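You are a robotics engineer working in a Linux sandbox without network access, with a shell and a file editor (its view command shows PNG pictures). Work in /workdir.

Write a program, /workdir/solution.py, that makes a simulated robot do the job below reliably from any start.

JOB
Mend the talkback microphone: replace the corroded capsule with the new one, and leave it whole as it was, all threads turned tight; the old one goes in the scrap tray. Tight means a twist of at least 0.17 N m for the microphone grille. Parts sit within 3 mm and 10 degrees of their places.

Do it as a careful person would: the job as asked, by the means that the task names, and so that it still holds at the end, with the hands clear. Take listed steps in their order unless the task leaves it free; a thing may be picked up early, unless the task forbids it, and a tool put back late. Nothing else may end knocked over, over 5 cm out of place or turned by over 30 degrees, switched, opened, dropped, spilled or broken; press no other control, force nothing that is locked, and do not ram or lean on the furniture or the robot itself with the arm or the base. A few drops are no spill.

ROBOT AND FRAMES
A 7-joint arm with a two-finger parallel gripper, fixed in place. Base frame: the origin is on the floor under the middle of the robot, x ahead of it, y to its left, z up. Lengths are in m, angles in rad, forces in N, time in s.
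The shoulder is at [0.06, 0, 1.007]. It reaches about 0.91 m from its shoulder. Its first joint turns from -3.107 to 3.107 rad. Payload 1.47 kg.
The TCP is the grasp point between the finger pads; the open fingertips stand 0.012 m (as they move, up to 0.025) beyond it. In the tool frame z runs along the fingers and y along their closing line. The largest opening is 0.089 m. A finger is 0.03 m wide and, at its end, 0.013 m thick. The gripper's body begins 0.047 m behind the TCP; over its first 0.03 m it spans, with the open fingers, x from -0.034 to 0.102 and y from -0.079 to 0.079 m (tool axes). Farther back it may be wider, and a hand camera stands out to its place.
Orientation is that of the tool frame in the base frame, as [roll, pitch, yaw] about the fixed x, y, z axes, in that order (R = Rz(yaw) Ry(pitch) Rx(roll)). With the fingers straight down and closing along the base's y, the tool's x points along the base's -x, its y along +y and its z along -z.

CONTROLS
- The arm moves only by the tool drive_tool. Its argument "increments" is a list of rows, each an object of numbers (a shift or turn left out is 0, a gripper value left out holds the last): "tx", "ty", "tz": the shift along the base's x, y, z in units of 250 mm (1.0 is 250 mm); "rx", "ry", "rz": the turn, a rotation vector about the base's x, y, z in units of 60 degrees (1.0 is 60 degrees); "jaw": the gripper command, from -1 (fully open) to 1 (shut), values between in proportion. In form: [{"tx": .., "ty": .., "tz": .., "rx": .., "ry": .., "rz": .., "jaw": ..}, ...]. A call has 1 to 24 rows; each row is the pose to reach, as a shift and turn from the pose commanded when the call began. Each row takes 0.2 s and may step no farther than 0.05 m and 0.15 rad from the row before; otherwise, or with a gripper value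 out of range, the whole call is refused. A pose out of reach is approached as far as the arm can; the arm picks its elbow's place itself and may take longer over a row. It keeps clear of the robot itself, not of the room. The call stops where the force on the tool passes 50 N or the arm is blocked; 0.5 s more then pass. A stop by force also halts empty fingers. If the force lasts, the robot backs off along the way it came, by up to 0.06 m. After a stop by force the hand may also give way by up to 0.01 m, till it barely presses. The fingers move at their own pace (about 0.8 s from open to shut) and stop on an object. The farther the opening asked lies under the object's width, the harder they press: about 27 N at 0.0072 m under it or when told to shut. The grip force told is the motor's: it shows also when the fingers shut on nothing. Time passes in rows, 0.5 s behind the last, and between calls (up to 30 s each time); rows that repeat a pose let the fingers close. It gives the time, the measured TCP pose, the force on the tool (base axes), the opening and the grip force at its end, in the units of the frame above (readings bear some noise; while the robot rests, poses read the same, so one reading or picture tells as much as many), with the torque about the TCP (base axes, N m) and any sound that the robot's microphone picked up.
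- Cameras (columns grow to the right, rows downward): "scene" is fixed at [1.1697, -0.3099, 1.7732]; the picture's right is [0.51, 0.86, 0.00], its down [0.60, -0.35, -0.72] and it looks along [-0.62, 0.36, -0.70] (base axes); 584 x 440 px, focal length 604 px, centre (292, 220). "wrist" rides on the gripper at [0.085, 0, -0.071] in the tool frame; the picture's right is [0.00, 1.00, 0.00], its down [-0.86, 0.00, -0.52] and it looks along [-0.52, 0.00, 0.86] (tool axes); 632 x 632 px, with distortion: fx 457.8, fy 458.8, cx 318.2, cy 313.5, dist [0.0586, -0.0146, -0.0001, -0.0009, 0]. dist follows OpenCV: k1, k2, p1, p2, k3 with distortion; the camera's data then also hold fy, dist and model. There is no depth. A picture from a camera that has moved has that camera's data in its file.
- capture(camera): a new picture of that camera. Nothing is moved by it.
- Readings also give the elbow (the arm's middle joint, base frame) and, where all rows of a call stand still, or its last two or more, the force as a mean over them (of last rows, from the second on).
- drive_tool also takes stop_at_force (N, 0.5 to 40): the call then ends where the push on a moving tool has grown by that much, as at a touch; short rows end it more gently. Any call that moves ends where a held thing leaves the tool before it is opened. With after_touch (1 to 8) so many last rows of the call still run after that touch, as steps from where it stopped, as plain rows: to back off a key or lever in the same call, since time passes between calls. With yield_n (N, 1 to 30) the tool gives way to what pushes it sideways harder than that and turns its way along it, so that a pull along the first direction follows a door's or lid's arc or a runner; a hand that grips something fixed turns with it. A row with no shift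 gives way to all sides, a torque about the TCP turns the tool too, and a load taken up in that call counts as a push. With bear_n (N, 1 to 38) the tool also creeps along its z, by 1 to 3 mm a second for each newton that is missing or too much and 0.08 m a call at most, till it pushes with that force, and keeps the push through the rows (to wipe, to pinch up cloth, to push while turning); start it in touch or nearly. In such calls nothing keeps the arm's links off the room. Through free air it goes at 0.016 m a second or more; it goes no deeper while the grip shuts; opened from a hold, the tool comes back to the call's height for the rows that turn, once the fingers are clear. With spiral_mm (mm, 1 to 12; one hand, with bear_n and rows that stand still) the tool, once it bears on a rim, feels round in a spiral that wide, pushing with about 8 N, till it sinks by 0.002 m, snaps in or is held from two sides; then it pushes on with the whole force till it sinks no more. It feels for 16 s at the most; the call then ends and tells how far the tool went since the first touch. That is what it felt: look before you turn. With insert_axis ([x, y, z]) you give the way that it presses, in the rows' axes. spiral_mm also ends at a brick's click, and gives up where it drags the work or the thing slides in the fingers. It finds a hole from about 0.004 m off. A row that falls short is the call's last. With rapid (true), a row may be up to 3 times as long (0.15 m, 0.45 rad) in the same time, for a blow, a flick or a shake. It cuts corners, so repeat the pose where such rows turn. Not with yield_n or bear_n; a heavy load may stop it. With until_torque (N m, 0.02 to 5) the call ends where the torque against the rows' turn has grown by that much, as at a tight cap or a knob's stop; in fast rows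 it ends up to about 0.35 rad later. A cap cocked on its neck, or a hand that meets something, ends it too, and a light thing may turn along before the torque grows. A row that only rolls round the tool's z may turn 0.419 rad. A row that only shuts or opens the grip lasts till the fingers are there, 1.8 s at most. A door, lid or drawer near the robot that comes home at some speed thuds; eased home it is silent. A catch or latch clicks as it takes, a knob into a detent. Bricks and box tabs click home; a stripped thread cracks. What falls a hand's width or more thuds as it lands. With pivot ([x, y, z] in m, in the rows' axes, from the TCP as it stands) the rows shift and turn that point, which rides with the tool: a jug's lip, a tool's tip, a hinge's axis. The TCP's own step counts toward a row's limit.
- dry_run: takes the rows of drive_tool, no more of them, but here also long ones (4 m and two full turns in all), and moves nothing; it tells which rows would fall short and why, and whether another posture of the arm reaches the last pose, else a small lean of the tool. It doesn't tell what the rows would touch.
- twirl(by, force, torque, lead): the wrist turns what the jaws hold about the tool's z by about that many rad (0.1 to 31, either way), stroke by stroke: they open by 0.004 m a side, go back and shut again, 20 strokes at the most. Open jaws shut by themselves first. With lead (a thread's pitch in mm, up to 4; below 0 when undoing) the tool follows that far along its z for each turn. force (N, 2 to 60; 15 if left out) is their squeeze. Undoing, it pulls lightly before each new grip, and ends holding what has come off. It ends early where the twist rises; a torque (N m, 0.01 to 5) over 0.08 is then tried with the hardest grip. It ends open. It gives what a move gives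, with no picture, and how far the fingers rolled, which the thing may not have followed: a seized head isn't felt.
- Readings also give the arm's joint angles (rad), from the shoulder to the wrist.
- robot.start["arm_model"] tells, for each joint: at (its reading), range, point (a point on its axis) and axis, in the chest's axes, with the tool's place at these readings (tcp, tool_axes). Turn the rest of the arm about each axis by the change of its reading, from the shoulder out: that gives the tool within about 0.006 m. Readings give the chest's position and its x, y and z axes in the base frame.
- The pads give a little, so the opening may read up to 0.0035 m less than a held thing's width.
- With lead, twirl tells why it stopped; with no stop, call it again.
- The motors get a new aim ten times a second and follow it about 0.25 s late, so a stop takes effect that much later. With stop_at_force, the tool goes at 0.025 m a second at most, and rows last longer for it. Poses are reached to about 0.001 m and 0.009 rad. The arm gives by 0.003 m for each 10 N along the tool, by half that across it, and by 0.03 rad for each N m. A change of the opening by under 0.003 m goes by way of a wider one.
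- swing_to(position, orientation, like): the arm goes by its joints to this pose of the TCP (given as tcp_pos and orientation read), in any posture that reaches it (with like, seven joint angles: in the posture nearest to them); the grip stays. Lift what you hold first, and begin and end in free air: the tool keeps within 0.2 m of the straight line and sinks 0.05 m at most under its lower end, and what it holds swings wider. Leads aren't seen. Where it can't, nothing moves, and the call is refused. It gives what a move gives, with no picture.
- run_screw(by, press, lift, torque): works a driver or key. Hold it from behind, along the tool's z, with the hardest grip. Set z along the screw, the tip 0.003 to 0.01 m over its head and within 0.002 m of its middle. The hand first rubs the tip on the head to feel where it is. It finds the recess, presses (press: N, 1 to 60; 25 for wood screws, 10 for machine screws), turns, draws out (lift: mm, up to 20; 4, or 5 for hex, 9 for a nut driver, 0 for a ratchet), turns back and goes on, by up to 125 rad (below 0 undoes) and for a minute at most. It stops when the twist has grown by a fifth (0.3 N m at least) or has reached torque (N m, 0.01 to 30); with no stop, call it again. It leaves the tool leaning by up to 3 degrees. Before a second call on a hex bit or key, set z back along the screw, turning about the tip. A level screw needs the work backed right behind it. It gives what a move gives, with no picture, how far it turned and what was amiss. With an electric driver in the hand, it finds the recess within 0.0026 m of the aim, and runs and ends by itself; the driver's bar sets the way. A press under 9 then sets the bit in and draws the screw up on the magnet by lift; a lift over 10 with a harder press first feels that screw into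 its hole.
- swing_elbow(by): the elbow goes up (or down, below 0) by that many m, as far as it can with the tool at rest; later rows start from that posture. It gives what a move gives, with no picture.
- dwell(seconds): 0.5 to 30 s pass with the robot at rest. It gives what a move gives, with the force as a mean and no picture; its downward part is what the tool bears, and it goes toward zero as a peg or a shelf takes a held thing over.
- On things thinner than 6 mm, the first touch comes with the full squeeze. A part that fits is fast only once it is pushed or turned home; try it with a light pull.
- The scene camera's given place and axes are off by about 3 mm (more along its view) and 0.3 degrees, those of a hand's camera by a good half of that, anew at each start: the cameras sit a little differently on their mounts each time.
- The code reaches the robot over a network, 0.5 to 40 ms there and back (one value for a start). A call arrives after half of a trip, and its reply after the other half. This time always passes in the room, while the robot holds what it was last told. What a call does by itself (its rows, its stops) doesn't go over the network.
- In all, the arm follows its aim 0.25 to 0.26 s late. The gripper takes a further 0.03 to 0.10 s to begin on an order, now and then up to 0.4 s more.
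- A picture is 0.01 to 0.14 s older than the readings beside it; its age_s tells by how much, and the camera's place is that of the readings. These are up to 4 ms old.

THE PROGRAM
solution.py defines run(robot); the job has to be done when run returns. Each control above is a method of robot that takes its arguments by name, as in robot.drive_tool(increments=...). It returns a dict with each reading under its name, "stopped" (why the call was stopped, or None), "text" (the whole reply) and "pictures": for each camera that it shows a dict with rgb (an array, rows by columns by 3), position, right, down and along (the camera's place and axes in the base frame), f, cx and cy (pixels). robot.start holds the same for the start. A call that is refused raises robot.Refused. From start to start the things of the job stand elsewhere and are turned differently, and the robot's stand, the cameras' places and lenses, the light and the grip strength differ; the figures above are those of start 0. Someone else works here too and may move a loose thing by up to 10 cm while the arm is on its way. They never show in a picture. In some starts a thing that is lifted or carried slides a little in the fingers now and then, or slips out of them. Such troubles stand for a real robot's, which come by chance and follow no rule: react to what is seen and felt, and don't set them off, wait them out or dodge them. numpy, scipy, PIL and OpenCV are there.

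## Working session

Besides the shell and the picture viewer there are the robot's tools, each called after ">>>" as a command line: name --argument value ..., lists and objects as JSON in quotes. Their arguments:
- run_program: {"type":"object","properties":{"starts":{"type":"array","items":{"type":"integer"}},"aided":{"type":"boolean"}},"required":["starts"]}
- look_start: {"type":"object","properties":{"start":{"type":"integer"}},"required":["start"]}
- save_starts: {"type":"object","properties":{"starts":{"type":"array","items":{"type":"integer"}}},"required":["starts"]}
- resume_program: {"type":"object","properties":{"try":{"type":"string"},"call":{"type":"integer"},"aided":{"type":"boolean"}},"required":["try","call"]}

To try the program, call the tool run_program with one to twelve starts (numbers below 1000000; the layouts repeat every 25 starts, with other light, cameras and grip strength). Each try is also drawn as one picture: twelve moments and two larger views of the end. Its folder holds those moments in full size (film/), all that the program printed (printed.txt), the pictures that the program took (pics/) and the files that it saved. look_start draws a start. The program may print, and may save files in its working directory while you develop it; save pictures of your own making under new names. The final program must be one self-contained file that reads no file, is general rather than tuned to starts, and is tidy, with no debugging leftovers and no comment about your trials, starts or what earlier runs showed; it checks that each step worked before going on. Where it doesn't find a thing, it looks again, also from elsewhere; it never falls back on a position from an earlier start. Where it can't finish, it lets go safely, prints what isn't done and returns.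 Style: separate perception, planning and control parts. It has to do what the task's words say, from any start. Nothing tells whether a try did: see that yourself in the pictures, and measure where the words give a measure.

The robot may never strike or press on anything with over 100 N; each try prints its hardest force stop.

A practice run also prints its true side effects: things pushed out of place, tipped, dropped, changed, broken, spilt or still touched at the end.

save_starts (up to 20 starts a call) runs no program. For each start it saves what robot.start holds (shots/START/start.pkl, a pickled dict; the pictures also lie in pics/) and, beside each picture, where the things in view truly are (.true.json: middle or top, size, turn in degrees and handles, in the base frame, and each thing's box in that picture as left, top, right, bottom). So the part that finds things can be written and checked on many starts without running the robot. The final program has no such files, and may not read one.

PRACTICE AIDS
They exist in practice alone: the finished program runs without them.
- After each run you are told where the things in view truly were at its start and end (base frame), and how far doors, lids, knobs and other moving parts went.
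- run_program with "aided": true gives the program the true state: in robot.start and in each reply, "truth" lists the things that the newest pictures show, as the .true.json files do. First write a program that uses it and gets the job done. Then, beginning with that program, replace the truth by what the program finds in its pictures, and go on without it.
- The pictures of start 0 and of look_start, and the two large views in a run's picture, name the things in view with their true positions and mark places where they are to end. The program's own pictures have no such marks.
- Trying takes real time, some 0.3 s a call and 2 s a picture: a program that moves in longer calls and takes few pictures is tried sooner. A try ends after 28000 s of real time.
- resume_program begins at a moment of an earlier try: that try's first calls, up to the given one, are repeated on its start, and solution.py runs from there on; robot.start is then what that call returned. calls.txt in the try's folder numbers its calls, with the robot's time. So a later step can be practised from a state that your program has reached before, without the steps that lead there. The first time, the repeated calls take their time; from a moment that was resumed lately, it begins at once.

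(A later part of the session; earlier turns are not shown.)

```bash
cd /workdir; cat src/i_plan.py; cat src/j_control.py
```

```text
# --------------------------------------------------------------------------
# Planning
# --------------------------------------------------------------------------

ROLL_MARGIN = 0.5
APPROACH = 0.045
FAR = 0.026
OVERVIEW_HEIGHT = BENCH + 0.34
HEADINGS = np.radians(np.arange(0, 360, 10))
SWINGS = turn(HEADINGS[:, None] * UP)


def hand_pose(point, heading, lean=0.0):
    """Fingers down, the camera looking along `heading`; a lean tips the fingers that way."""
    return Pose(np.array(point, float), turn(heading * UP) @ turn([0, -lean, 0]) @ np.diag([-1.0, 1.0, -1.0]))


def heading_of(tool):
    return bearing(np.cross(tool.axes[:, 1], UP))


def lean_of(tool):
    return float(np.arctan2(tool.axis @ level(heading_of(tool)), -tool.axis[2]))


def outward(point):
    return bearing(point - SHOULDER)


def roll_of(tool):
    """The heading as seen from the arm, 0 to 2 pi; the last joint's stop lies at both ends."""
    return (heading_of(tool) - outward(tool([0, 0, -WRIST_LENGTH]))) % (2 * np.pi)


def reach_left(tool):
    wrist = tool([0, 0, -WRIST_LENGTH]) - SHOULDER
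    along = wrist @ tool.axis
    across = np.linalg.norm(wrist - along * tool.axis)
    return ARM_LENGTH - np.hypot(along, across - WRIST_OFFSET)


def hand_boxes(opening):
    """Boxes (lowest and highest corner, in the tool's frame) that hold the hand; the fingers come first."""
    half = opening / 2
    tip = 0.025 - 0.013 * (opening / FULL_OPENING) ** 2
    return np.array([[[-0.015, half, -0.02], [0.015, half + 0.014, tip]],
                     [[-0.015, -half - 0.014, -0.02], [0.015, -half, tip]],
                     [[-0.018, half, -0.047], [0.018, half + 0.035, -0.015]],
                     [[-0.018, -half - 0.035, -0.047], [0.018, -half, -0.015]],
                     [[-0.034, -0.079, -0.077], [0.102, 0.079, -0.047]],
                     [[-0.045, -0.06, -0.13], [0.115, 0.06, -0.077]],
                     [[-0.06, -0.06, -0.30], [0.06, 0.06, -0.13]]])


def corners_of(boxes):
    return boxes[:, np.indices((2, 2, 2)).reshape(3, -1).T, np.arange(3)]


def finger_mask(view, tool, opening):
    """The pixels that the fingers cover."""
    mask = np.zeros(view.shade.shape, np.uint8)
    for corners in corners_of(hand_boxes(opening)[:4]):
        cv2.fillConvexPoly(mask, cv2.convexHull(view.project(tool(corners)).astype(np.int32)), 1)
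    return cv2.dilate(mask, np.ones((15, 15))) > 0


def lattice(low, high, step=0.01):
    sides = [np.linspace(a, b, int(np.ceil((b - a) / step)) + 1) for a, b in zip(low, high)]
    return np.stack(np.meshgrid(*sides), -1).reshape(-1, 3)


def microphone_shape(foot):
    """Points on the bare microphone."""
    rings = [(BASE_TOP, radius) for radius in (0.035, 0.05, BASE_RADIUS)]
    rings += [(z, 0.02) for z in np.arange(BASE_TOP, GRILLE_FOOT, 0.01)]
    rings += [(SOCKET_TOP, radius) for radius in (0.006, NECK_RADIUS)]
    return np.concatenate([at_height(foot, z) + radius * level(np.arange(24) * np.pi / 12) for z, radius in rings])


def block_shape(block):
    return np.concatenate([at_height(block, BLOCK_TOP) + radius * level(HEADINGS) for radius in (0.012, 0.022, 0.032)])


def card_shape(card):
    """Points on the card and in the wedge of its struts."""
    points = lattice([0, -0.075, 0], [0.11, 0.075, 0.09])
    return card(points[np.abs(points[:, 2] - 0.09 * (1 - np.abs(points[:, 0] / 0.055 - 1))) < 0.008])


def overhang_shape(card):
    """Points that wall off the air over the rear of the bench, where a lamp hangs."""
    return card(lattice([0.16, -0.2, 0.28], [0.22, 0.5, 0.5], 0.03))


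def tray_shape(tray):
    half = np.array([*TRAY_SIZE, 0]) / 2
    points = lattice(-half, half, 0.007)
    return tray(points[(np.abs(points[:, :2]) > half[:2] - 0.001).any(1)] + (TRAY_RIM - BENCH) * UP)


class Room:
    """What the hand has to keep off: the bench, and things given as points on their surfaces."""

    def __init__(self, shapes, barred):
        self.points = np.concatenate([np.empty((0, 3)), *shapes])
        self.barred = barred

    def clearance(self, tool, opening, cargo=None):
        """The least gap, up to FAR, round the hand and, if given, round the points that it carries."""
        boxes = hand_boxes(opening)
        if cargo is not None:
            boxes = np.concatenate([boxes, [[cargo.min(0), cargo.max(0)]]])
        local = tool.inverse()(self.points)
        local = local[((local > boxes[:, 0].min(0) - FAR) & (local < boxes[:, 1].max(0) + FAR)).all(1), None]
        gaps = np.maximum(np.maximum(boxes[:, 0] - local, local - boxes[:, 1]), 0)
        return np.sqrt((gaps ** 2).sum(2).min(initial=FAR ** 2))

    def cost(self, tool, opening):
        """How awkward it is to have the hand here; infinite where it can't be."""
        reach, roll = reach_left(tool), roll_of(tool)
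        if reach < 0.004 or not ROLL_MARGIN - 0.01 < roll < 2 * np.pi - ROLL_MARGIN + 0.01:
            return np.inf
        if any(flat_distance(tool.origin, other.origin) < 0.02 and abs(tool.origin[2] - other.origin[2]) < 0.06
               and np.abs(tool.axes - other.axes).max() < 0.3 for other in self.barred):
            return np.inf
        heights = tool(corners_of(hand_boxes(opening)))[..., 2].min(1) - BENCH
        gap = min(self.clearance(tool, opening), heights[4:].min())
        if gap < 0.004 or heights.min() < 0.002:
            return np.inf
        return 100 * max(0.02 - gap, 0) + 40 * max(0.03 - reach, 0) + abs(lean_of(tool))


class World:
    """What is known of the bench and of the things on it."""

    def __init__(self):
        self.foot = self.socket = self.tray = self.card = self.block = self.bench = None
        self.grille = Part('grille', GRILLE, grille_edges, mesh_map, GRILLE_FOOT)
        self.old = Part('corroded capsule', CAPSULE, old_capsule_edges, brown_map, CAPSULE_FOOT)
        self.new = Part('new capsule', CAPSULE, new_capsule_edges, blue_map, CAPSULE_FOOT)
        self.parts = (self.grille, self.old, self.new)
        self.barred = []

    def room(self, without=None):
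        things = ((microphone_shape, self.foot), (tray_shape, self.tray), (block_shape, self.block),
                  (card_shape, self.card), (overhang_shape, self.card))
        shapes = [shape(place) for shape, place in things if place is not None]
        shapes += [part.pose(part.solid.skin()) for part in self.parts if part.pose and part is not without]
        return Room(shapes, self.barred)

    def mounted(self, part):
        """Whether the part sits on top of the microphone, fast or not."""
        return bool(part.pose) and flat_distance(part.waist, self.foot) < 0.02 and part.waist[2] > SOCKET_TOP

    @property
    def threaded(self):
        """Whether the grille's collar is down on its thread."""
        return self.mounted(self.grille) and self.grille.pose.origin[2] < THREAD_START + 0.0025

    def scrapped(self, part):
        if not (part.pose and self.tray):
            return False
        x, y, z = np.abs(self.tray.inverse()(part.waist))
        return x < TRAY_SIZE[0] / 2 - 0.004 and y < TRAY_SIZE[1] / 2 - 0.004 and z < 0.045

    def move_microphone(self, foot):
        shift = at_height(foot, BENCH) - self.foot
        for part in filter(self.mounted, self.parts):
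            part.pose = part.pose.shifted(shift)
        self.socket = self.socket and self.socket.shifted(shift)
        self.foot = self.foot + shift

    def rest_spots(self, without):
        things = [part.pose.origin for part in self.parts if part.pose and part is not without]
        things += [] if self.block is None else [self.block]
        things += [] if self.tray is None else [self.tray.origin]
        return rest_spots(self.bench, things, self.foot)


def turning_cost(start, goal):
    return 0.05 * abs(roll_of(goal) - roll_of(start))


def cheapest(options, room, opening, start, least=np.inf):
    """The best of these (extra cost, tool pose) and its whole cost; no pose if none is cheaper than `least`."""
    best = None
    for cost, tool in options:
        if cost < least:
            cost += turning_cost(start, tool)
        if cost < least:
            cost += room.cost(tool, opening)
            if cost < least:
                best, least = tool, cost
    return least, best


def grasp_of(solid, pose, heading, lean, room):
    """(cost, tool pose) for taking a part by its waist, the fingers just clear of what it rests on."""
    tool = hand_pose(pose(solid.waist * UP), heading, lean)
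    tool = tool.shifted(-0.010 * tool.axis)
    fingers = tool(corners_of(hand_boxes(solid.width)[:2]))
    tool = tool.shifted(max(pose(solid.skin())[:, 2].min() + 0.004 - fingers[..., 2].min(), 0) * UP)
    return (room.cost(tool, solid.opening) if reach_left(tool.shifted(APPROACH * UP)) > 0.004 else np.inf), tool


def grasps(part, room):
    """(cost, tool pose) of the ways to take a part, the cheapest first.

    The fingers close square to its axis; a lying part that is hemmed in may also be taken skew.
    """
    tilt, skews = part.pose.tilt, [0]
    if tilt < 0.2:
        headings, leans = HEADINGS, (0, -0.2, -0.4, -0.6)
    elif tilt > np.pi - 0.2:
        headings, leans = HEADINGS, (0, 0.3, -0.4, -0.7, -0.9)
    else:
        headings, leans = bearing(part.pose.axis) + np.array([0, np.pi]), np.arange(-11, 6) / 10
        skews = [0, 0.35, -0.35, 0.7, -0.7]
    options = []
    for heading, skew, lean in itertools.product(headings, skews, leans):
        cost, tool = grasp_of(part.solid, part.pose, heading + skew, lean, room)
        options.append((cost + 30 * abs(skew), tool))
    return sorted((option for option in options if option[0] < np.inf), key=lambda option: option[0])


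def placements(solid, held, spot, tilt):
    """Tool poses that rest a held part on the spot with its axis at this tilt."""
    slant = np.arctan2(-held.axis[0], -held.axis[2])
    for lean in {round(wrap(slant - tilt), 4), round(wrap(slant + tilt), 4)}:
        if abs(lean) < 1.15 and (tilt > 0 or abs(held.axis[1]) < 0.25):
            tool = (solid.resting(hand_pose(spot, 0, lean) * held, spot) * held.inverse()).shifted(-spot)
            yield from (Pose(spot, swing) * tool for swing in SWINGS)


def resting_goals(solid, spots, tilt):
    """Goals (see plan_transfer) that rest a part on one of these (cost, spot) at this tilt."""
    return lambda held: ((cost, tool) for cost, spot in spots for tool in placements(solid, held, spot, tilt))


def righting_goals(part, spots, room):
    """Goals that lay a fallen part where, and the way round in which, the hand can next stand it up."""
    solid = part.solid

    def righting_cost(spot, heading):
        pose = solid.lying(spot, heading)
        ways = ((heading + np.pi, 0.5), (heading, -1.1))
        return min(grasp_of(solid, pose, *way, room)[0] for way in ways)

    table = np.array([[cost + righting_cost(spot, heading) for heading in HEADINGS] for cost, spot in spots])
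    table = ndimage.maximum_filter1d(np.minimum(table, 20), 3, mode='wrap')
    tilt = solid.lying_tilt + (0.45 if part.pose.tilt > 2.4 else 0)

    def goals(held):
        for costs, (_, spot) in zip(table, spots):
            for tool in placements(solid, held, spot, tilt):
                yield costs[round(bearing(tool.axes @ held.axis) / HEADINGS[1]) % len(HEADINGS)], tool

    return goals


def plan_transfer(part, room, goals, start):
    """The cheapest grasp, and the tool pose in which the part is then at one of its goals; or None.

    `goals(held)` yields (extra cost, tool pose) for a part that sits as `held` in the tool's frame.
    """
    best, least = None, np.inf
    for cost, grasp in grasps(part, room):
        if cost >= least:
            break
        cost += turning_cost(start, grasp)
        more, goal = cheapest(goals(grasp.inverse() * part.pose), room, part.solid.opening, grasp, least - cost)
        if goal:
            best, least = (grasp, goal), cost + more
    return best


def plan_look(point, distance, room, opening, start, headings):
    """A tool pose whose camera sees the point from `distance` before the fingers, or None."""
    options = []
    for short, lean, heading in itertools.product((0, 0.04), (0, -0.2, 0.2, -0.4, 0.4, -0.6), headings):
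        tool = hand_pose(point - short * level(heading), heading, lean)
        options.append((10 * short, tool.shifted(-distance * tool.axis)))
    return cheapest(options, room, opening, start)[1]


def plan_hover(over, room, opening, cargo):
    """A pose near `over` from which the camera sees past the held part to where it is to go."""
    ahead = over.shifted(0.033 * level(heading_of(over)))
    for lean in (0, 0.15, -0.15, 0.3, -0.3):
        tool = ahead.turned(-lean * ahead.axes[:, 1], over.origin)
        if reach_left(tool) > 0.004 and room.clearance(tool, opening, cargo) > 0.004:
            return tool
    return over


def within_reach(point):
    return 0.3 < flat_distance(point, SHOULDER) < 0.78


def plan_overview(point):
    """A high pose, short of the point, from which the camera sees the bench round it."""
    away = outward(point)
    radius = np.clip(flat_distance(point, SHOULDER) - 0.1, 0.33, 0.52)
    return hand_pose(at_height(SHOULDER, OVERVIEW_HEIGHT) + radius * level(away), away - ROLL_MARGIN - 0.1)


def next_round(centre, point):
    """Where to search when nothing showed round the point: a fifth of a circle on."""
    return centre + 0.2 * level(bearing(point - centre) + 2 * np.pi / 5)


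def plain_posture(tool):
    """Joint angles near those that reach this pose with the elbow up and the shoulder untwisted."""
    return [float(outward(tool.origin)), 0.1, 0.0, 1.6, 0.0, 1.5, float(np.pi - roll_of(tool))]


def rest_spots(bench, things, microphone, count=12):
    """Bare places on the bench for a loose part: near the microphone, far from edges and other things."""
    cells = (slice(None, None, 3),) * 2
    points, room, inland = bench.plan.points[cells], bench.room[cells], bench.inland[cells]
    way = np.linalg.norm(points - microphone, axis=2)
    crowd = np.min([np.linalg.norm((points - thing)[..., :2], axis=2) for thing in things] + [way], 0)
    stretch = np.linalg.norm((points - SHOULDER)[..., :2], axis=2)
    cost = (way + 3 * np.maximum(0.045 - room, 0) + 1.5 * np.maximum(0.12 - inland, 0)
            + 3 * np.maximum(0.105 - crowd, 0) + 3 * np.maximum(stretch - 0.66, 0))
    cost[(room < 0.028) | (crowd < 0.075) | (way < 0.095) | (stretch > 0.71) | (stretch < 0.33)] = np.inf
    spots = []
    while len(spots) < count and cost.min() < np.inf:
        best = np.unravel_index(cost.argmin(), cost.shape)
        spots.append((10 * cost[best], points[best]))
        cost[np.linalg.norm(points - points[best], axis=2) < 0.03] = np.inf
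    return [(cost - spots[0][0], spot) for cost, spot in spots]


def glide(start, goal, spin, step):
    """Poses from start to goal, a row apart, on an arc round the shoulder; the heading changes by `spin`."""
    rest = Rotation.from_matrix((turn(spin * UP) @ start.axes).T @ goal.axes).as_rotvec()
< truncated lines 339-616 >
...((route for route in routes if arm.can_follow(route[0] + route[1])), None)
        if not route:
            raise self.bar(goal, 'there is no clear way')
        stopped = arm.follow(route[0]) or arm.follow(route[1], stop_at_force=8)
        if stopped:
            raise self.bar(goal, f'the arm was stopped: {stopped}')

    def look(self, point, distance, headings=HEADINGS):
        """A wrist picture of the point, taken from `distance` before the fingers."""
        goal = plan_look(point, distance, self.world.room(), self.arm.opening, self.arm.tool, headings)
        if goal is None:
            raise Trouble('there is no place to look from')
        self.go(goal)
        return self.eyes.wrist()

    def reach_down(self, grasp):
        """Lower the open fingers round a part."""
        arm = self.arm
        arm.settle(Pose(at_height(grasp.origin, arm.tool.origin[2]), grasp.axes), within=0.002)
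        if arm.feel(grasp.origin - arm.tool.origin, 6, 0.005):
            raise self.bar(grasp, 'the fingers met something')
        arm.settle(grasp)

    def close_on(self, part):
        """Grip the part that stands between the fingers."""
        if not self.arm.shut_on(part.solid.width):
            raise Trouble(f'the fingers missed the {part.name}')
        self.take_over(part)

    def take_over(self, part):
        """From now on the gripped part goes with the tool, squared up between the pads."""
        seen = self.arm.tool.inverse() * part.pose
        waist = seen(part.solid.waist * UP)
        square = seen.turned(np.cross(seen.axis, unit(seen.axis * [1, 0, 1])), waist)
        self.part, self.held = part, square.shifted([0, -waist[1], 0])
        self.arm.grip_width = self.arm.opening
        part.pose = None

    def lift(self, height):
        """Raise the tool straight up, feeling for anything that holds it back."""
        if self.arm.feel(height * UP, 9, 0.005):
            raise Trouble('something holds the hand back')

    def let_go(self, gap=0.018):
        """Open the fingers round the held part, which stays where it is."""
        part, pose = self.part, self.arm.tool * self.held
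        self.arm.open_to(part.solid.width + gap)
        part.pose, part.last_seen, part.mark = pose, pose.origin, bearing(pose.axes[:, 0])
        self.part = self.held = None

    def set_down(self, goal):
        """Lower the held part till it stands, let go and rise.  It stands early where it has slid in the fingers."""
        arm, part = self.arm, self.part
        self.go(goal.shifted((SLIDE + 0.008) * UP))
        arm.settle(goal.shifted((SLIDE + 0.008) * UP), within=0.001)
        if not arm.feel(-(SLIDE + 0.018) * UP, 3, 0.002):
            raise self.bar(goal, 'there is nothing to stand the part on')
        self.let_go()
        part.pose = part.pose.shifted((goal.origin[2] - arm.tool.origin[2]) * UP)
        self.lift(0.05)

    def lose(self):
        """Give up a part that has slipped; if the fingertips have caught it, lower it till it stands."""
        arm = self.arm
        self.part.last_seen = arm.tool.origin
        self.part = self.held = None
        if arm.shut() > 0.01:
            arm.feel((BENCH + 0.03 - arm.tool.origin[2]) * UP, 3, 0.003)

    def back_off(self):
        """After trouble: let go of what is fixed, and rise clear."""
        arm = self.arm
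        if not self.part and arm.opening < 0.07:
            arm.open_to(arm.opening + 0.015)
        rise = np.clip(BENCH + 0.19 - arm.tool.origin[2], 0, 0.06)
        if rise > 0.002:
            arm.feel(rise * UP, 12, 0.005)


class Scout:
    """Takes the camera to things, and writes what it finds into the world."""

    def __init__(self, hand, world):
        self.hand, self.eyes, self.world = hand, hand.eyes, world
        self.lookalikes = []

    def overview(self, point):
        self.hand.go(plan_overview(point))
        return self.eyes.wrist()

    def tries(self, looks):
        """The results of those looks that the arm can take."""
        for look in looks:
            try:
                yield look()
            except Dropped:
                raise
            except Trouble:
                self.hand.back_off()

    def outlooks(self, near):
        """Pictures of the bench round a point: from short of it, from all sides, then to its left and right."""
        sides = [partial(self.hand.look, at_height(near, BENCH), 0.26, [outward(near) + np.pi * k / 4])
                 for k in (3, 5, 7, 1)]
        wider = [partial(self.overview, SHOULDER + turn(0.5 * k * UP) @ (near - SHOULDER)) for k in (1, -1, 2)]
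        return self.tries([partial(self.overview, near)] + sides + wider)

    def base_in(self, view, near):
        found = [foot for foot, score in find_bases(view, near, 0.4) if score > 0.52 and within_reach(foot)
                 and all(flat_distance(foot, other) > 0.03 for other in self.lookalikes)]
        return found[0] if found else None

    def find_microphone(self):
        """The microphone's foot: sought where the scene camera shows a base or a tray, then all round."""
        scene = self.eyes.scene()
        guesses = [foot for foot, score in find_bases(scene, SHOULDER, 0.85) if score > 0.25]
        guesses += [tray.origin for tray, _ in find_trays(scene, SHOULDER, 0.85)[:2]]
        guesses += [SHOULDER + 0.55 * level(0.45 * k) for k in (0, 1, -1, 2, -2, 3, -3, 4, -4)]
        for guess in filter(within_reach, guesses):
            view = self.overview(guess)
            foot = self.base_in(view, guess)
            if foot is not None and flat_distance(foot, guess) > 0.04:
                view = self.overview(foot)
                foot = self.base_in(view, foot)
            if foot is not None:
                return foot, view
        raise Trouble('the microphone is nowhere to be seen')

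    def survey(self):
        """Find the microphone and what stands round it."""
        world, arm = self.world, self.hand.arm
        world.foot, view = self.find_microphone()
        for part in (world.grille, world.old):
            part.pose = Pose.along(at_height(world.foot, part.home))
        world.new.last_seen = world.foot
        bench = BenchMap(view, world.foot, finger_mask(view, arm.tool, arm.opening))
        for view in itertools.islice(itertools.chain([view], self.outlooks(world.foot)), 6):
            world.card = world.card or find_card(view, world.foot)
            world.tray = world.tray or self.tray_in(view, world.foot)
            if world.block is None:
                found = [pose for pose, score in find_part(view, world.new, world.foot, 0.35) if score > SURE]
                world.block = found[0](CAPSULE.waist * UP) if found else None
            if world.card and world.tray and world.block is not None:
                break
        if world.block is not None:
            world.new.pose = Pose.along(at_height(world.block, BLOCK_FOOT))
        self.calibrate()
        world.bench = bench

    def calibrate(self):
        """Measure the microphone's base from two opposite sides, which shows how the camera sits."""
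        sightings = []
        for roll in (np.pi + ROLL_MARGIN + 0.02, ROLL_MARGIN + 0.02):
            view = self.over_microphone(outward(self.world.foot) + roll + np.array([0, 0.2, 0.4]))
            sightings.append((view, measure_base(view, self.world.foot)))
        if any(point is None for _, point in sightings) or flat_distance(sightings[0][1], sightings[1][1]) > 0.012:
            raise Trouble('the microphone does not stand still')
        self.world.move_microphone(self.eyes.calibration.learn(sightings, BASE_TOP, 0.0004))
        view.correct(self.eyes.calibration.error)
        if not self.on_microphone(self.world.grille, view):
            self.lookalikes.append(self.world.foot)
            raise Trouble('what looked like the microphone has no grille')

    def sight_microphone(self, view):
        """Measure the microphone in this picture; if it has been moved, find it anew and say no."""
        world = self.world
        top = measure_base(view, world.foot)
        if top is not None:
            world.move_microphone(view.on_level(view.project(top), BASE_TOP))
            return True
        for view in self.outlooks(world.foot):
            foot = self.base_in(view, world.foot)
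            if foot is not None and flat_distance(foot, world.foot) < 0.2:
                world.move_microphone(foot)
                return False
        raise Trouble('the microphone is nowhere to be seen')

    def over_microphone(self, headings=HEADINGS):
        """A close picture of the microphone, which is measured in it."""
        for _ in range(3):
            view = self.hand.look(at_height(self.world.foot, GRILLE_TOP), 0.035, headings)
            if self.sight_microphone(view):
                return view
        raise Trouble('the microphone does not show clearly')

    def on_microphone(self, part, *views):
        """Whether the pictures show the part on top of the microphone; if so, its pose is noted."""
        foot = self.world.foot
        if any(measure_socket(view, foot) for view in views):
            return False
        pose, score = fit_mounted(views, part, foot)
        if len(views) > 1:
            askew, rival = fit_askew(views, part, foot)
            if rival > score + 0.15:
                pose, score = askew, rival
        if score < 0.7:
            return False
        part.pose = pose
        return True

    def sight_socket(self, view):
        socket = measure_socket(view, self.world.foot)
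        if socket:
            self.world.socket = Pose(view.on_level(view.project(socket.origin), SOCKET_TOP), socket.axes)
        return socket

    def measure_socket(self):
        """Measure the empty socket from two sides."""
        sightings, first = [], self.hand.arm.roll
        for roll in (first, first + np.pi * (1 if first < np.pi else -1)):
            view = self.over_microphone(outward(self.world.foot) + roll + np.array([0, 0.3, -0.3, 0.6, -0.6]))
            socket = self.sight_socket(view)
            if socket:
                sightings.append((view, socket.origin))
        if not sightings:
            raise Trouble('the socket does not show')
        if len(sightings) == 2 and flat_distance(sightings[0][1], sightings[1][1]) < 0.006:
            self.world.socket.origin = self.eyes.calibration.learn(sightings, SOCKET_TOP, 0.001)

    @staticmethod
    def tray_in(view, near):
        found = [tray for tray, misfit in find_trays(view, near, 0.35) if misfit < 0.025 and within_reach(tray.origin)]
        return found[0] if found else None

    def find_tray(self):
        """Look at the tray from above, wherever it stands now."""
        world = self.world
        for _ in range(3):
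            near = world.tray.origin if world.tray else world.foot
            close = self.tries([partial(self.hand.look, near, 0.19)] if world.tray else [])
            trays = (self.tray_in(view, near) for view in itertools.chain(close, self.outlooks(near)))
            world.tray = next(filter(None, trays), None)
            if not world.tray:
                break
            if flat_distance(world.tray.origin, near) < 0.03:
                return
        raise Trouble('the scrap tray is nowhere to be seen')

    def measure_new(self):
        """Measure the standing new capsule, going round it till its red dots show."""
        part = self.world.new
        rolls = sorted((0.6, 2 * np.pi - 0.6), key=lambda roll: abs(roll - self.hand.arm.roll))
        rolls += [2.1, np.pi, 4.2] if rolls[1] < np.pi else [4.2, np.pi, 2.1]
        sides = outward(part.waist) + np.array(rolls)[:, None] + [0, -0.1, 0.1, -0.25, 0.25]
        misses = 0
        for view in self.tries([partial(self.hand.look, part.waist, 0.055, side) for side in sides]):
            pose, dotted = measure_capsule(view, part.pose, upright=True) or (None, False)
            part.pose = pose or part.pose
            if dotted:
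                return
            misses += pose is None
            if misses > 1:
                break
        part.last_seen, part.pose = part.waist, None
        raise Trouble('the new capsule does not show clearly')

    def confirm(self, part):
        """Check in a picture from here that the part is where it was, and measure it again."""
        view, world, before = self.eyes.wrist(), self.world, part.pose
        part.last_seen = part.waist
        if world.mounted(part):
            if not self.sight_microphone(view):
                raise Trouble('the microphone has been moved')
        if part is world.new and before.tilt < 0.1:
            part.pose = (measure_capsule(view, before, upright=True) or [None])[0]
        elif world.mounted(part):
            part.pose = part.pose if self.on_microphone(part, view) else None
        else:
            part.pose = fit_again(view, part)
        if not part.pose or np.linalg.norm(part.waist - part.last_seen) > 0.018:
            raise Trouble(f'the {part.name} is not where it was')

    def two_sides(self, look):
        """Two pictures by `look(headings)`, from sides about a quarter turn apart."""
        first = look(HEADINGS)
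        heading = heading_of(self.hand.arm.tool)
        return first, look([other for other in HEADINGS if 1.0 < abs(wrap(other - heading)) < 2.2])

    def inspect(self, part, near):
        """Whether close pictures from two sides show the part near this point; if so, its pose is noted."""
        views = self.two_sides(partial(self.hand.look, at_height(near, BENCH + 0.02), 0.1))
        found = find_part(views[1], part, near, 0.08)
        pose, score = fit_resting(views, part, found[0][0](part.solid.waist * UP) if found else near)
        if score < 0.75:
            return False
        part.pose = pose
        if part is self.world.new:
            standing = Pose.along(at_height(part.waist, BENCH))
            faces = filter(None, (measure_capsule(view, standing) for view in views))
            part.pose = next((face for face, _ in faces if face.tilt < 0.3), pose)
        return True

    def search(self, part):
        """Find a part whose place isn't known."""
        world, dismissed = self.world, []
        self.hand.arm.open_to(FULL_OPENING)
        if flat_distance(part.last_seen, world.foot) < 0.06:
            if self.on_microphone(part, *self.two_sides(self.over_microphone)):
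                return
        for view in self.outlooks(part.last_seen):
            for pose, score in find_part(view, part, part.last_seen, 0.45):
                near = pose(part.solid.waist * UP)
                if score > 0.9 and all(flat_distance(near, other) > 0.02 for other in dismissed):
                    dismissed.append(near)
                    if any(self.tries([partial(self.inspect, part, near)])):
                        return
        part.last_seen = next_round(world.foot, part.last_seen)
        raise Trouble(f'the {part.name} is nowhere to be seen')
```

```bash
cd /workdir; sed -n 335,383p src/i_plan.py; sed -n 1,240p src/j_control.py
```

```text
def glide(start, goal, spin, step):
    """Poses from start to goal, a row apart, on an arc round the shoulder; the heading changes by `spin`."""
    rest = Rotation.from_matrix((turn(spin * UP) @ start.axes).T @ goal.axes).as_rotvec()
    sweep = wrap(outward(goal.origin) - outward(start.origin))
    radii = [flat_distance(pose.origin, SHOULDER) for pose in (start, goal)]
    length = np.linalg.norm([sweep * max(radii), radii[1] - radii[0], goal.origin[2] - start.origin[2]])
    count = max(1, int(np.ceil(max(length / step, np.hypot(abs(spin) + abs(rest[2]), np.hypot(*rest[:2])) / 0.12))))
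    poses = []
    for t in np.arange(1, count + 1) / count:
        place = SHOULDER + (radii[0] + t * (radii[1] - radii[0])) * level(outward(start.origin) + t * sweep)
        poses.append(Pose(at_height(place, start.origin[2] + t * (goal.origin[2] - start.origin[2])),
                          turn(t * spin * UP) @ start.axes @ turn(t * rest)))
    return poses


def plan_routes(start, roll, goal, room, opening, cargo, step):
    """Ways to the goal, the best first: (poses up and across, poses down).  `roll` is the start's.

    Each goes no higher than it takes to clear things; the later ones draw the arm in for the crossing.
    """
    wrists = [outward(pose([0, 0, -WRIST_LENGTH])) for pose in (start, goal)]
    spin = roll_of(goal) - roll + wrap(wrists[1] - wrists[0])
    hull = corners_of(hand_boxes(opening)).reshape(-1, 3)
    if cargo is not None:
        hull = np.concatenate([hull, cargo])
    ends = min(room.clearance(pose, opening, cargo) for pose in (start, goal))
    near = flat_distance(start.origin, goal.origin) < 0.02 and abs(spin) < 0.2
    margin = 0.012 if cargo is None else SLIDE + 0.003
    makeshifts = []
    for inward in (0, 0.04, 0.08, 0.14):
        for rise in np.arange(0, 0.2, 0.01):
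            height = max(start.origin[2], goal.origin[2]) + rise
            first, second = (Pose(at_height(pose.origin - inward * level(outward(pose.origin)), height), pose.axes)
                             for pose in (start, goal))
            up, across = glide(start, first, 0, step), glide(first, second, spin, step)
            down = glide(second, goal, 0, 0.005)
            gap = min(room.clearance(pose, opening, cargo) for pose in across)
            low = min(pose(hull)[:, 2].min() for pose in across) - BENCH
            squeeze = min(room.clearance(pose, opening, cargo) for pose in glide(start, first, 0, 0.01) + down[::2])
            reach = min(map(reach_left, up + across + down[::3]))
            shortfalls = [min(margin, ends if near else 1) - gap, 0 if near else 0.035 - low,
                          min(0.004, ends) - squeeze, min(0.003, reach_left(start)) - reach]
            fault = np.maximum(shortfalls, 0).sum()
            if fault < 1e-4:
                yield up + across, down
                break
            makeshifts.append((fault, (up + across, down)))
    yield from (route for fault, route in sorted(makeshifts, key=lambda item: item[0])[:2] if fault < 0.008)

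# --------------------------------------------------------------------------
# Control
# --------------------------------------------------------------------------


class Trouble(Exception):
    """A step didn't work as it should."""


class Refusal(Trouble):
    """The robot would not make a move."""


class Stuck(Trouble):
    """The gripped part can't be lifted."""


class Dropped(Trouble):
    """The held part has left the fingers."""


def row(shift=(0, 0, 0), vector=(0, 0, 0)):
    values = [*(np.asarray(shift) / 0.25), *(np.asarray(vector) / (np.pi / 3))]
    return dict(zip(('tx', 'ty', 'tz', 'rx', 'ry', 'rz'), map(float, values)))


def rows_through(start, poses):
    """Rows for these poses; a turn that goes on past half a circle keeps its direction."""
    rows, last = [], np.zeros(3)
    for pose in poses:
        vector = Rotation.from_matrix(pose.axes @ start.axes.T).as_rotvec()
        if np.linalg.norm(vector - last) > np.pi:
            vector = vector - 2 * np.pi * unit(vector)
        rows.append(row(pose.origin - start.origin, vector))
        last = vector
    return rows


class Arm:
    """Moves, grips and feels."""

    def __init__(self, robot):
        self.robot = robot
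        self.reading = robot.start
        self.grip_width = None
        self.heard = ''

    @property
    def tool(self):
        return Pose(np.array(self.reading['tcp_pos'], float),
                    Rotation.from_euler('xyz', self.reading['orientation']).as_matrix())

    @property
    def opening(self):
        return self.reading['gripper_width']

    @property
    def roll(self):
        """The tool's roll, on that side of the last joint's stop where the joint really is."""
        by_joint = np.pi - self.reading['joint angles'][6]
        return by_joint + wrap(roll_of(self.tool) - by_joint)

    @property
    def twisted(self):
        """Whether the shoulder is on its way into the flipped posture, where its first joint runs out."""
        return abs(self.reading['joint angles'][2]) > 1.3

    def call(self, control, **arguments):
        """Run a control; returns why it stopped early, if it did."""
        try:
            self.reading = getattr(self.robot, control)(**arguments)
        except self.robot.Refused as refusal:
            raise Refusal(f'a move was refused: {refusal}')
        self.heard += ' ' + str(self.reading.get('heard', ''))
        stopped = self.reading['stopped']
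        if self.grip_width and (self.opening < self.grip_width - 0.004 or 'left the tool' in (stopped or '')):
            self.grip_width = None
            raise Dropped('the part slipped out of the fingers')
        return stopped

    def drive(self, rows, **options):
        return self.call('drive_tool', increments=rows, **options)

    def swing(self, goal):
        """Go by the joints to a pose in free air, in the plain posture; returns why the arm stopped, if it did."""
        return self.call('swing_to', position=goal.origin.tolist(), like=plain_posture(goal),
                         orientation=Rotation.from_matrix(goal.axes).as_euler('xyz').tolist())

    def can_follow(self, poses):
        """Whether the joints allow this way."""
        rows = rows_through(self.tool, poses)[::-(len(poses) // 24 + 1)][::-1]
        try:
            return 'fall short' not in self.robot.dry_run(increments=rows)['text']
        except self.robot.Refused:
            return True

    def follow(self, poses, **options):
        """Go through these poses; returns why the arm stopped on the way, if it did."""
        start = self.tool
        for first in range(0, len(poses), 22):
            leg = poses[first:first + 22]
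            stopped = self.drive(rows_through(start, leg), **options)
            if stopped:
                return stopped
            start = leg[-1]
        return None

    def settle(self, goal, point=np.zeros(3), within=0.0006):
        """Work the tool to the goal till `point` (in the tool's frame) is sideways within that of its place."""
        for _ in range(10):
            tool = self.tool
            miss = goal(point) - tool(point)
            vector = Rotation.from_matrix(goal.axes @ tool.axes.T).as_rotvec()
            if np.hypot(*miss[:2]) < within and abs(miss[2]) < 0.0012 and np.linalg.norm(vector) < 0.012:
                return
            if np.linalg.norm(miss) > 0.003 or np.linalg.norm(vector) > 0.03:
                stopped = self.follow(glide(tool, goal, 0, 0.01))
            else:
                stopped = self.drive([row(0.6 * (goal.origin - tool.origin), 0.6 * vector)])
            if stopped:
                raise Trouble(f'the arm was stopped: {stopped}')
        if np.linalg.norm(goal(point) - self.tool(point)) > 0.004:
            raise Trouble('the arm does not get to its place')

    def feel(self, shift, force, step):
        """Shift the tool till it meets this force; tells whether it did."""
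        count = max(1, int(np.ceil(np.linalg.norm(shift) / step)))
        tool = self.tool
        return bool(self.follow([tool.shifted(shift * k / count) for k in range(1, count + 1)], stop_at_force=force))

    def open_to(self, width):
        self.grip_width = None
        self.drive([{'jaw': float(np.clip(1 - 2 * width / FULL_OPENING, -1, 1))}])

    def shut(self):
        """Shut the fingers; returns the opening at which they stop."""
        self.drive([{'jaw': 1.0}])
        return self.opening

    def shut_on(self, width):
        return width - 0.006 < self.shut() < width + 0.004

    def wait_still(self):
        for _ in range(6):
            before = self.tool
            self.call('dwell', seconds=0.5)
            probe = [0.085, 0, 0.1]
            if np.linalg.norm(self.tool(probe) - before(probe)) < 0.0003:
                return

    def wrench(self, count=4):
        """The mean force and torque on the resting tool."""
        samples = []
        for _ in range(count):
            self.call('dwell', seconds=0.5)
            samples.append([self.reading['force'], self.reading['wrist_torque']])
        return np.mean(samples, 0)

    def twist(self, angle, press, step, **options):
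        """Turn about the vertical (positive: anticlockwise from above), pressing down with that force."""
        if press:
            options['bear_n'] = press
        count = int(np.ceil(abs(angle) / step))
        for first in range(0, count, 24):
            stopped = self.drive([row(vector=angle * k / count * UP) for k in range(1, min(24, count - first) + 1)],
                                 **options)
            if stopped:
                return stopped
        return None

    def press(self, force, **options):
        return self.drive([row()] * 3, bear_n=force, **options)


class Eyes:
    """Takes pictures.  The wrist camera's place is reckoned from the tool's, so that both agree."""

    def __init__(self, robot, arm):
        self.robot, self.arm = robot, arm
        self.mount = arm.tool.inverse()(robot.start['pictures']['wrist']['position'])
        self.calibration = Calibration()

    def scene(self):
        return View(self.robot.capture(camera='scene')['pictures']['scene'])

    def wrist(self):
        self.arm.wait_still()
        picture = self.robot.capture(camera='wrist')['pictures']['wrist']
        return View(dict(picture, position=self.arm.tool(self.mount)), self.calibration.error)


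class Hand:
    """Takes the tool about the room, and parts from place to place."""

    def __init__(self, robot, world):
        self.arm = Arm(robot)
        self.eyes = Eyes(robot, self.arm)
        self.world = world
        self.part = self.held = None

    @property
    def cargo(self):
        return self.part and self.held(self.part.solid.skin())

    def bar(self, goal, reason):
        """Keep later plans away from a pose that the arm can't get to."""
        self.world.barred.append(goal)
        return Trouble(reason)

    def go(self, goal):
        """Get to the goal, by the joints where both ends of the way are in free air."""
        arm = self.arm
        if arm.twisted:
            high = plan_overview(arm.tool.origin)
            self.travel(Pose(high.origin, arm.tool.axes))
            self.swing(high)
        if min(arm.tool.origin[2], goal.origin[2]) < OVERVIEW_HEIGHT - 0.06 or not self.swing(goal):
            self.travel(goal)

    def swing(self, goal):
        """Whether the arm got there by its joints."""
        try:
            return not self.arm.swing(goal)
        except Refusal:
            return False

    def travel(self, goal):
        """Take a clear route to the goal; the way down is felt."""
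        arm = self.arm
        routes = plan_routes(arm.tool, arm.roll, goal, self.world.room(), arm.opening, self.cargo,
                             0.02 if self.part else 0.03)
        route = next((route for route in routes if arm.can_follow(route[0] + route[1])), None)
        if not route:
            raise self.bar(goal, 'there is no clear way')
        stopped = arm.follow(route[0]) or arm.follow(route[1], stop_at_force=8)
        if stopped:
            raise self.bar(goal, f'the arm was stopped: {stopped}')

    def look(self, point, distance, headings=HEADINGS):
```

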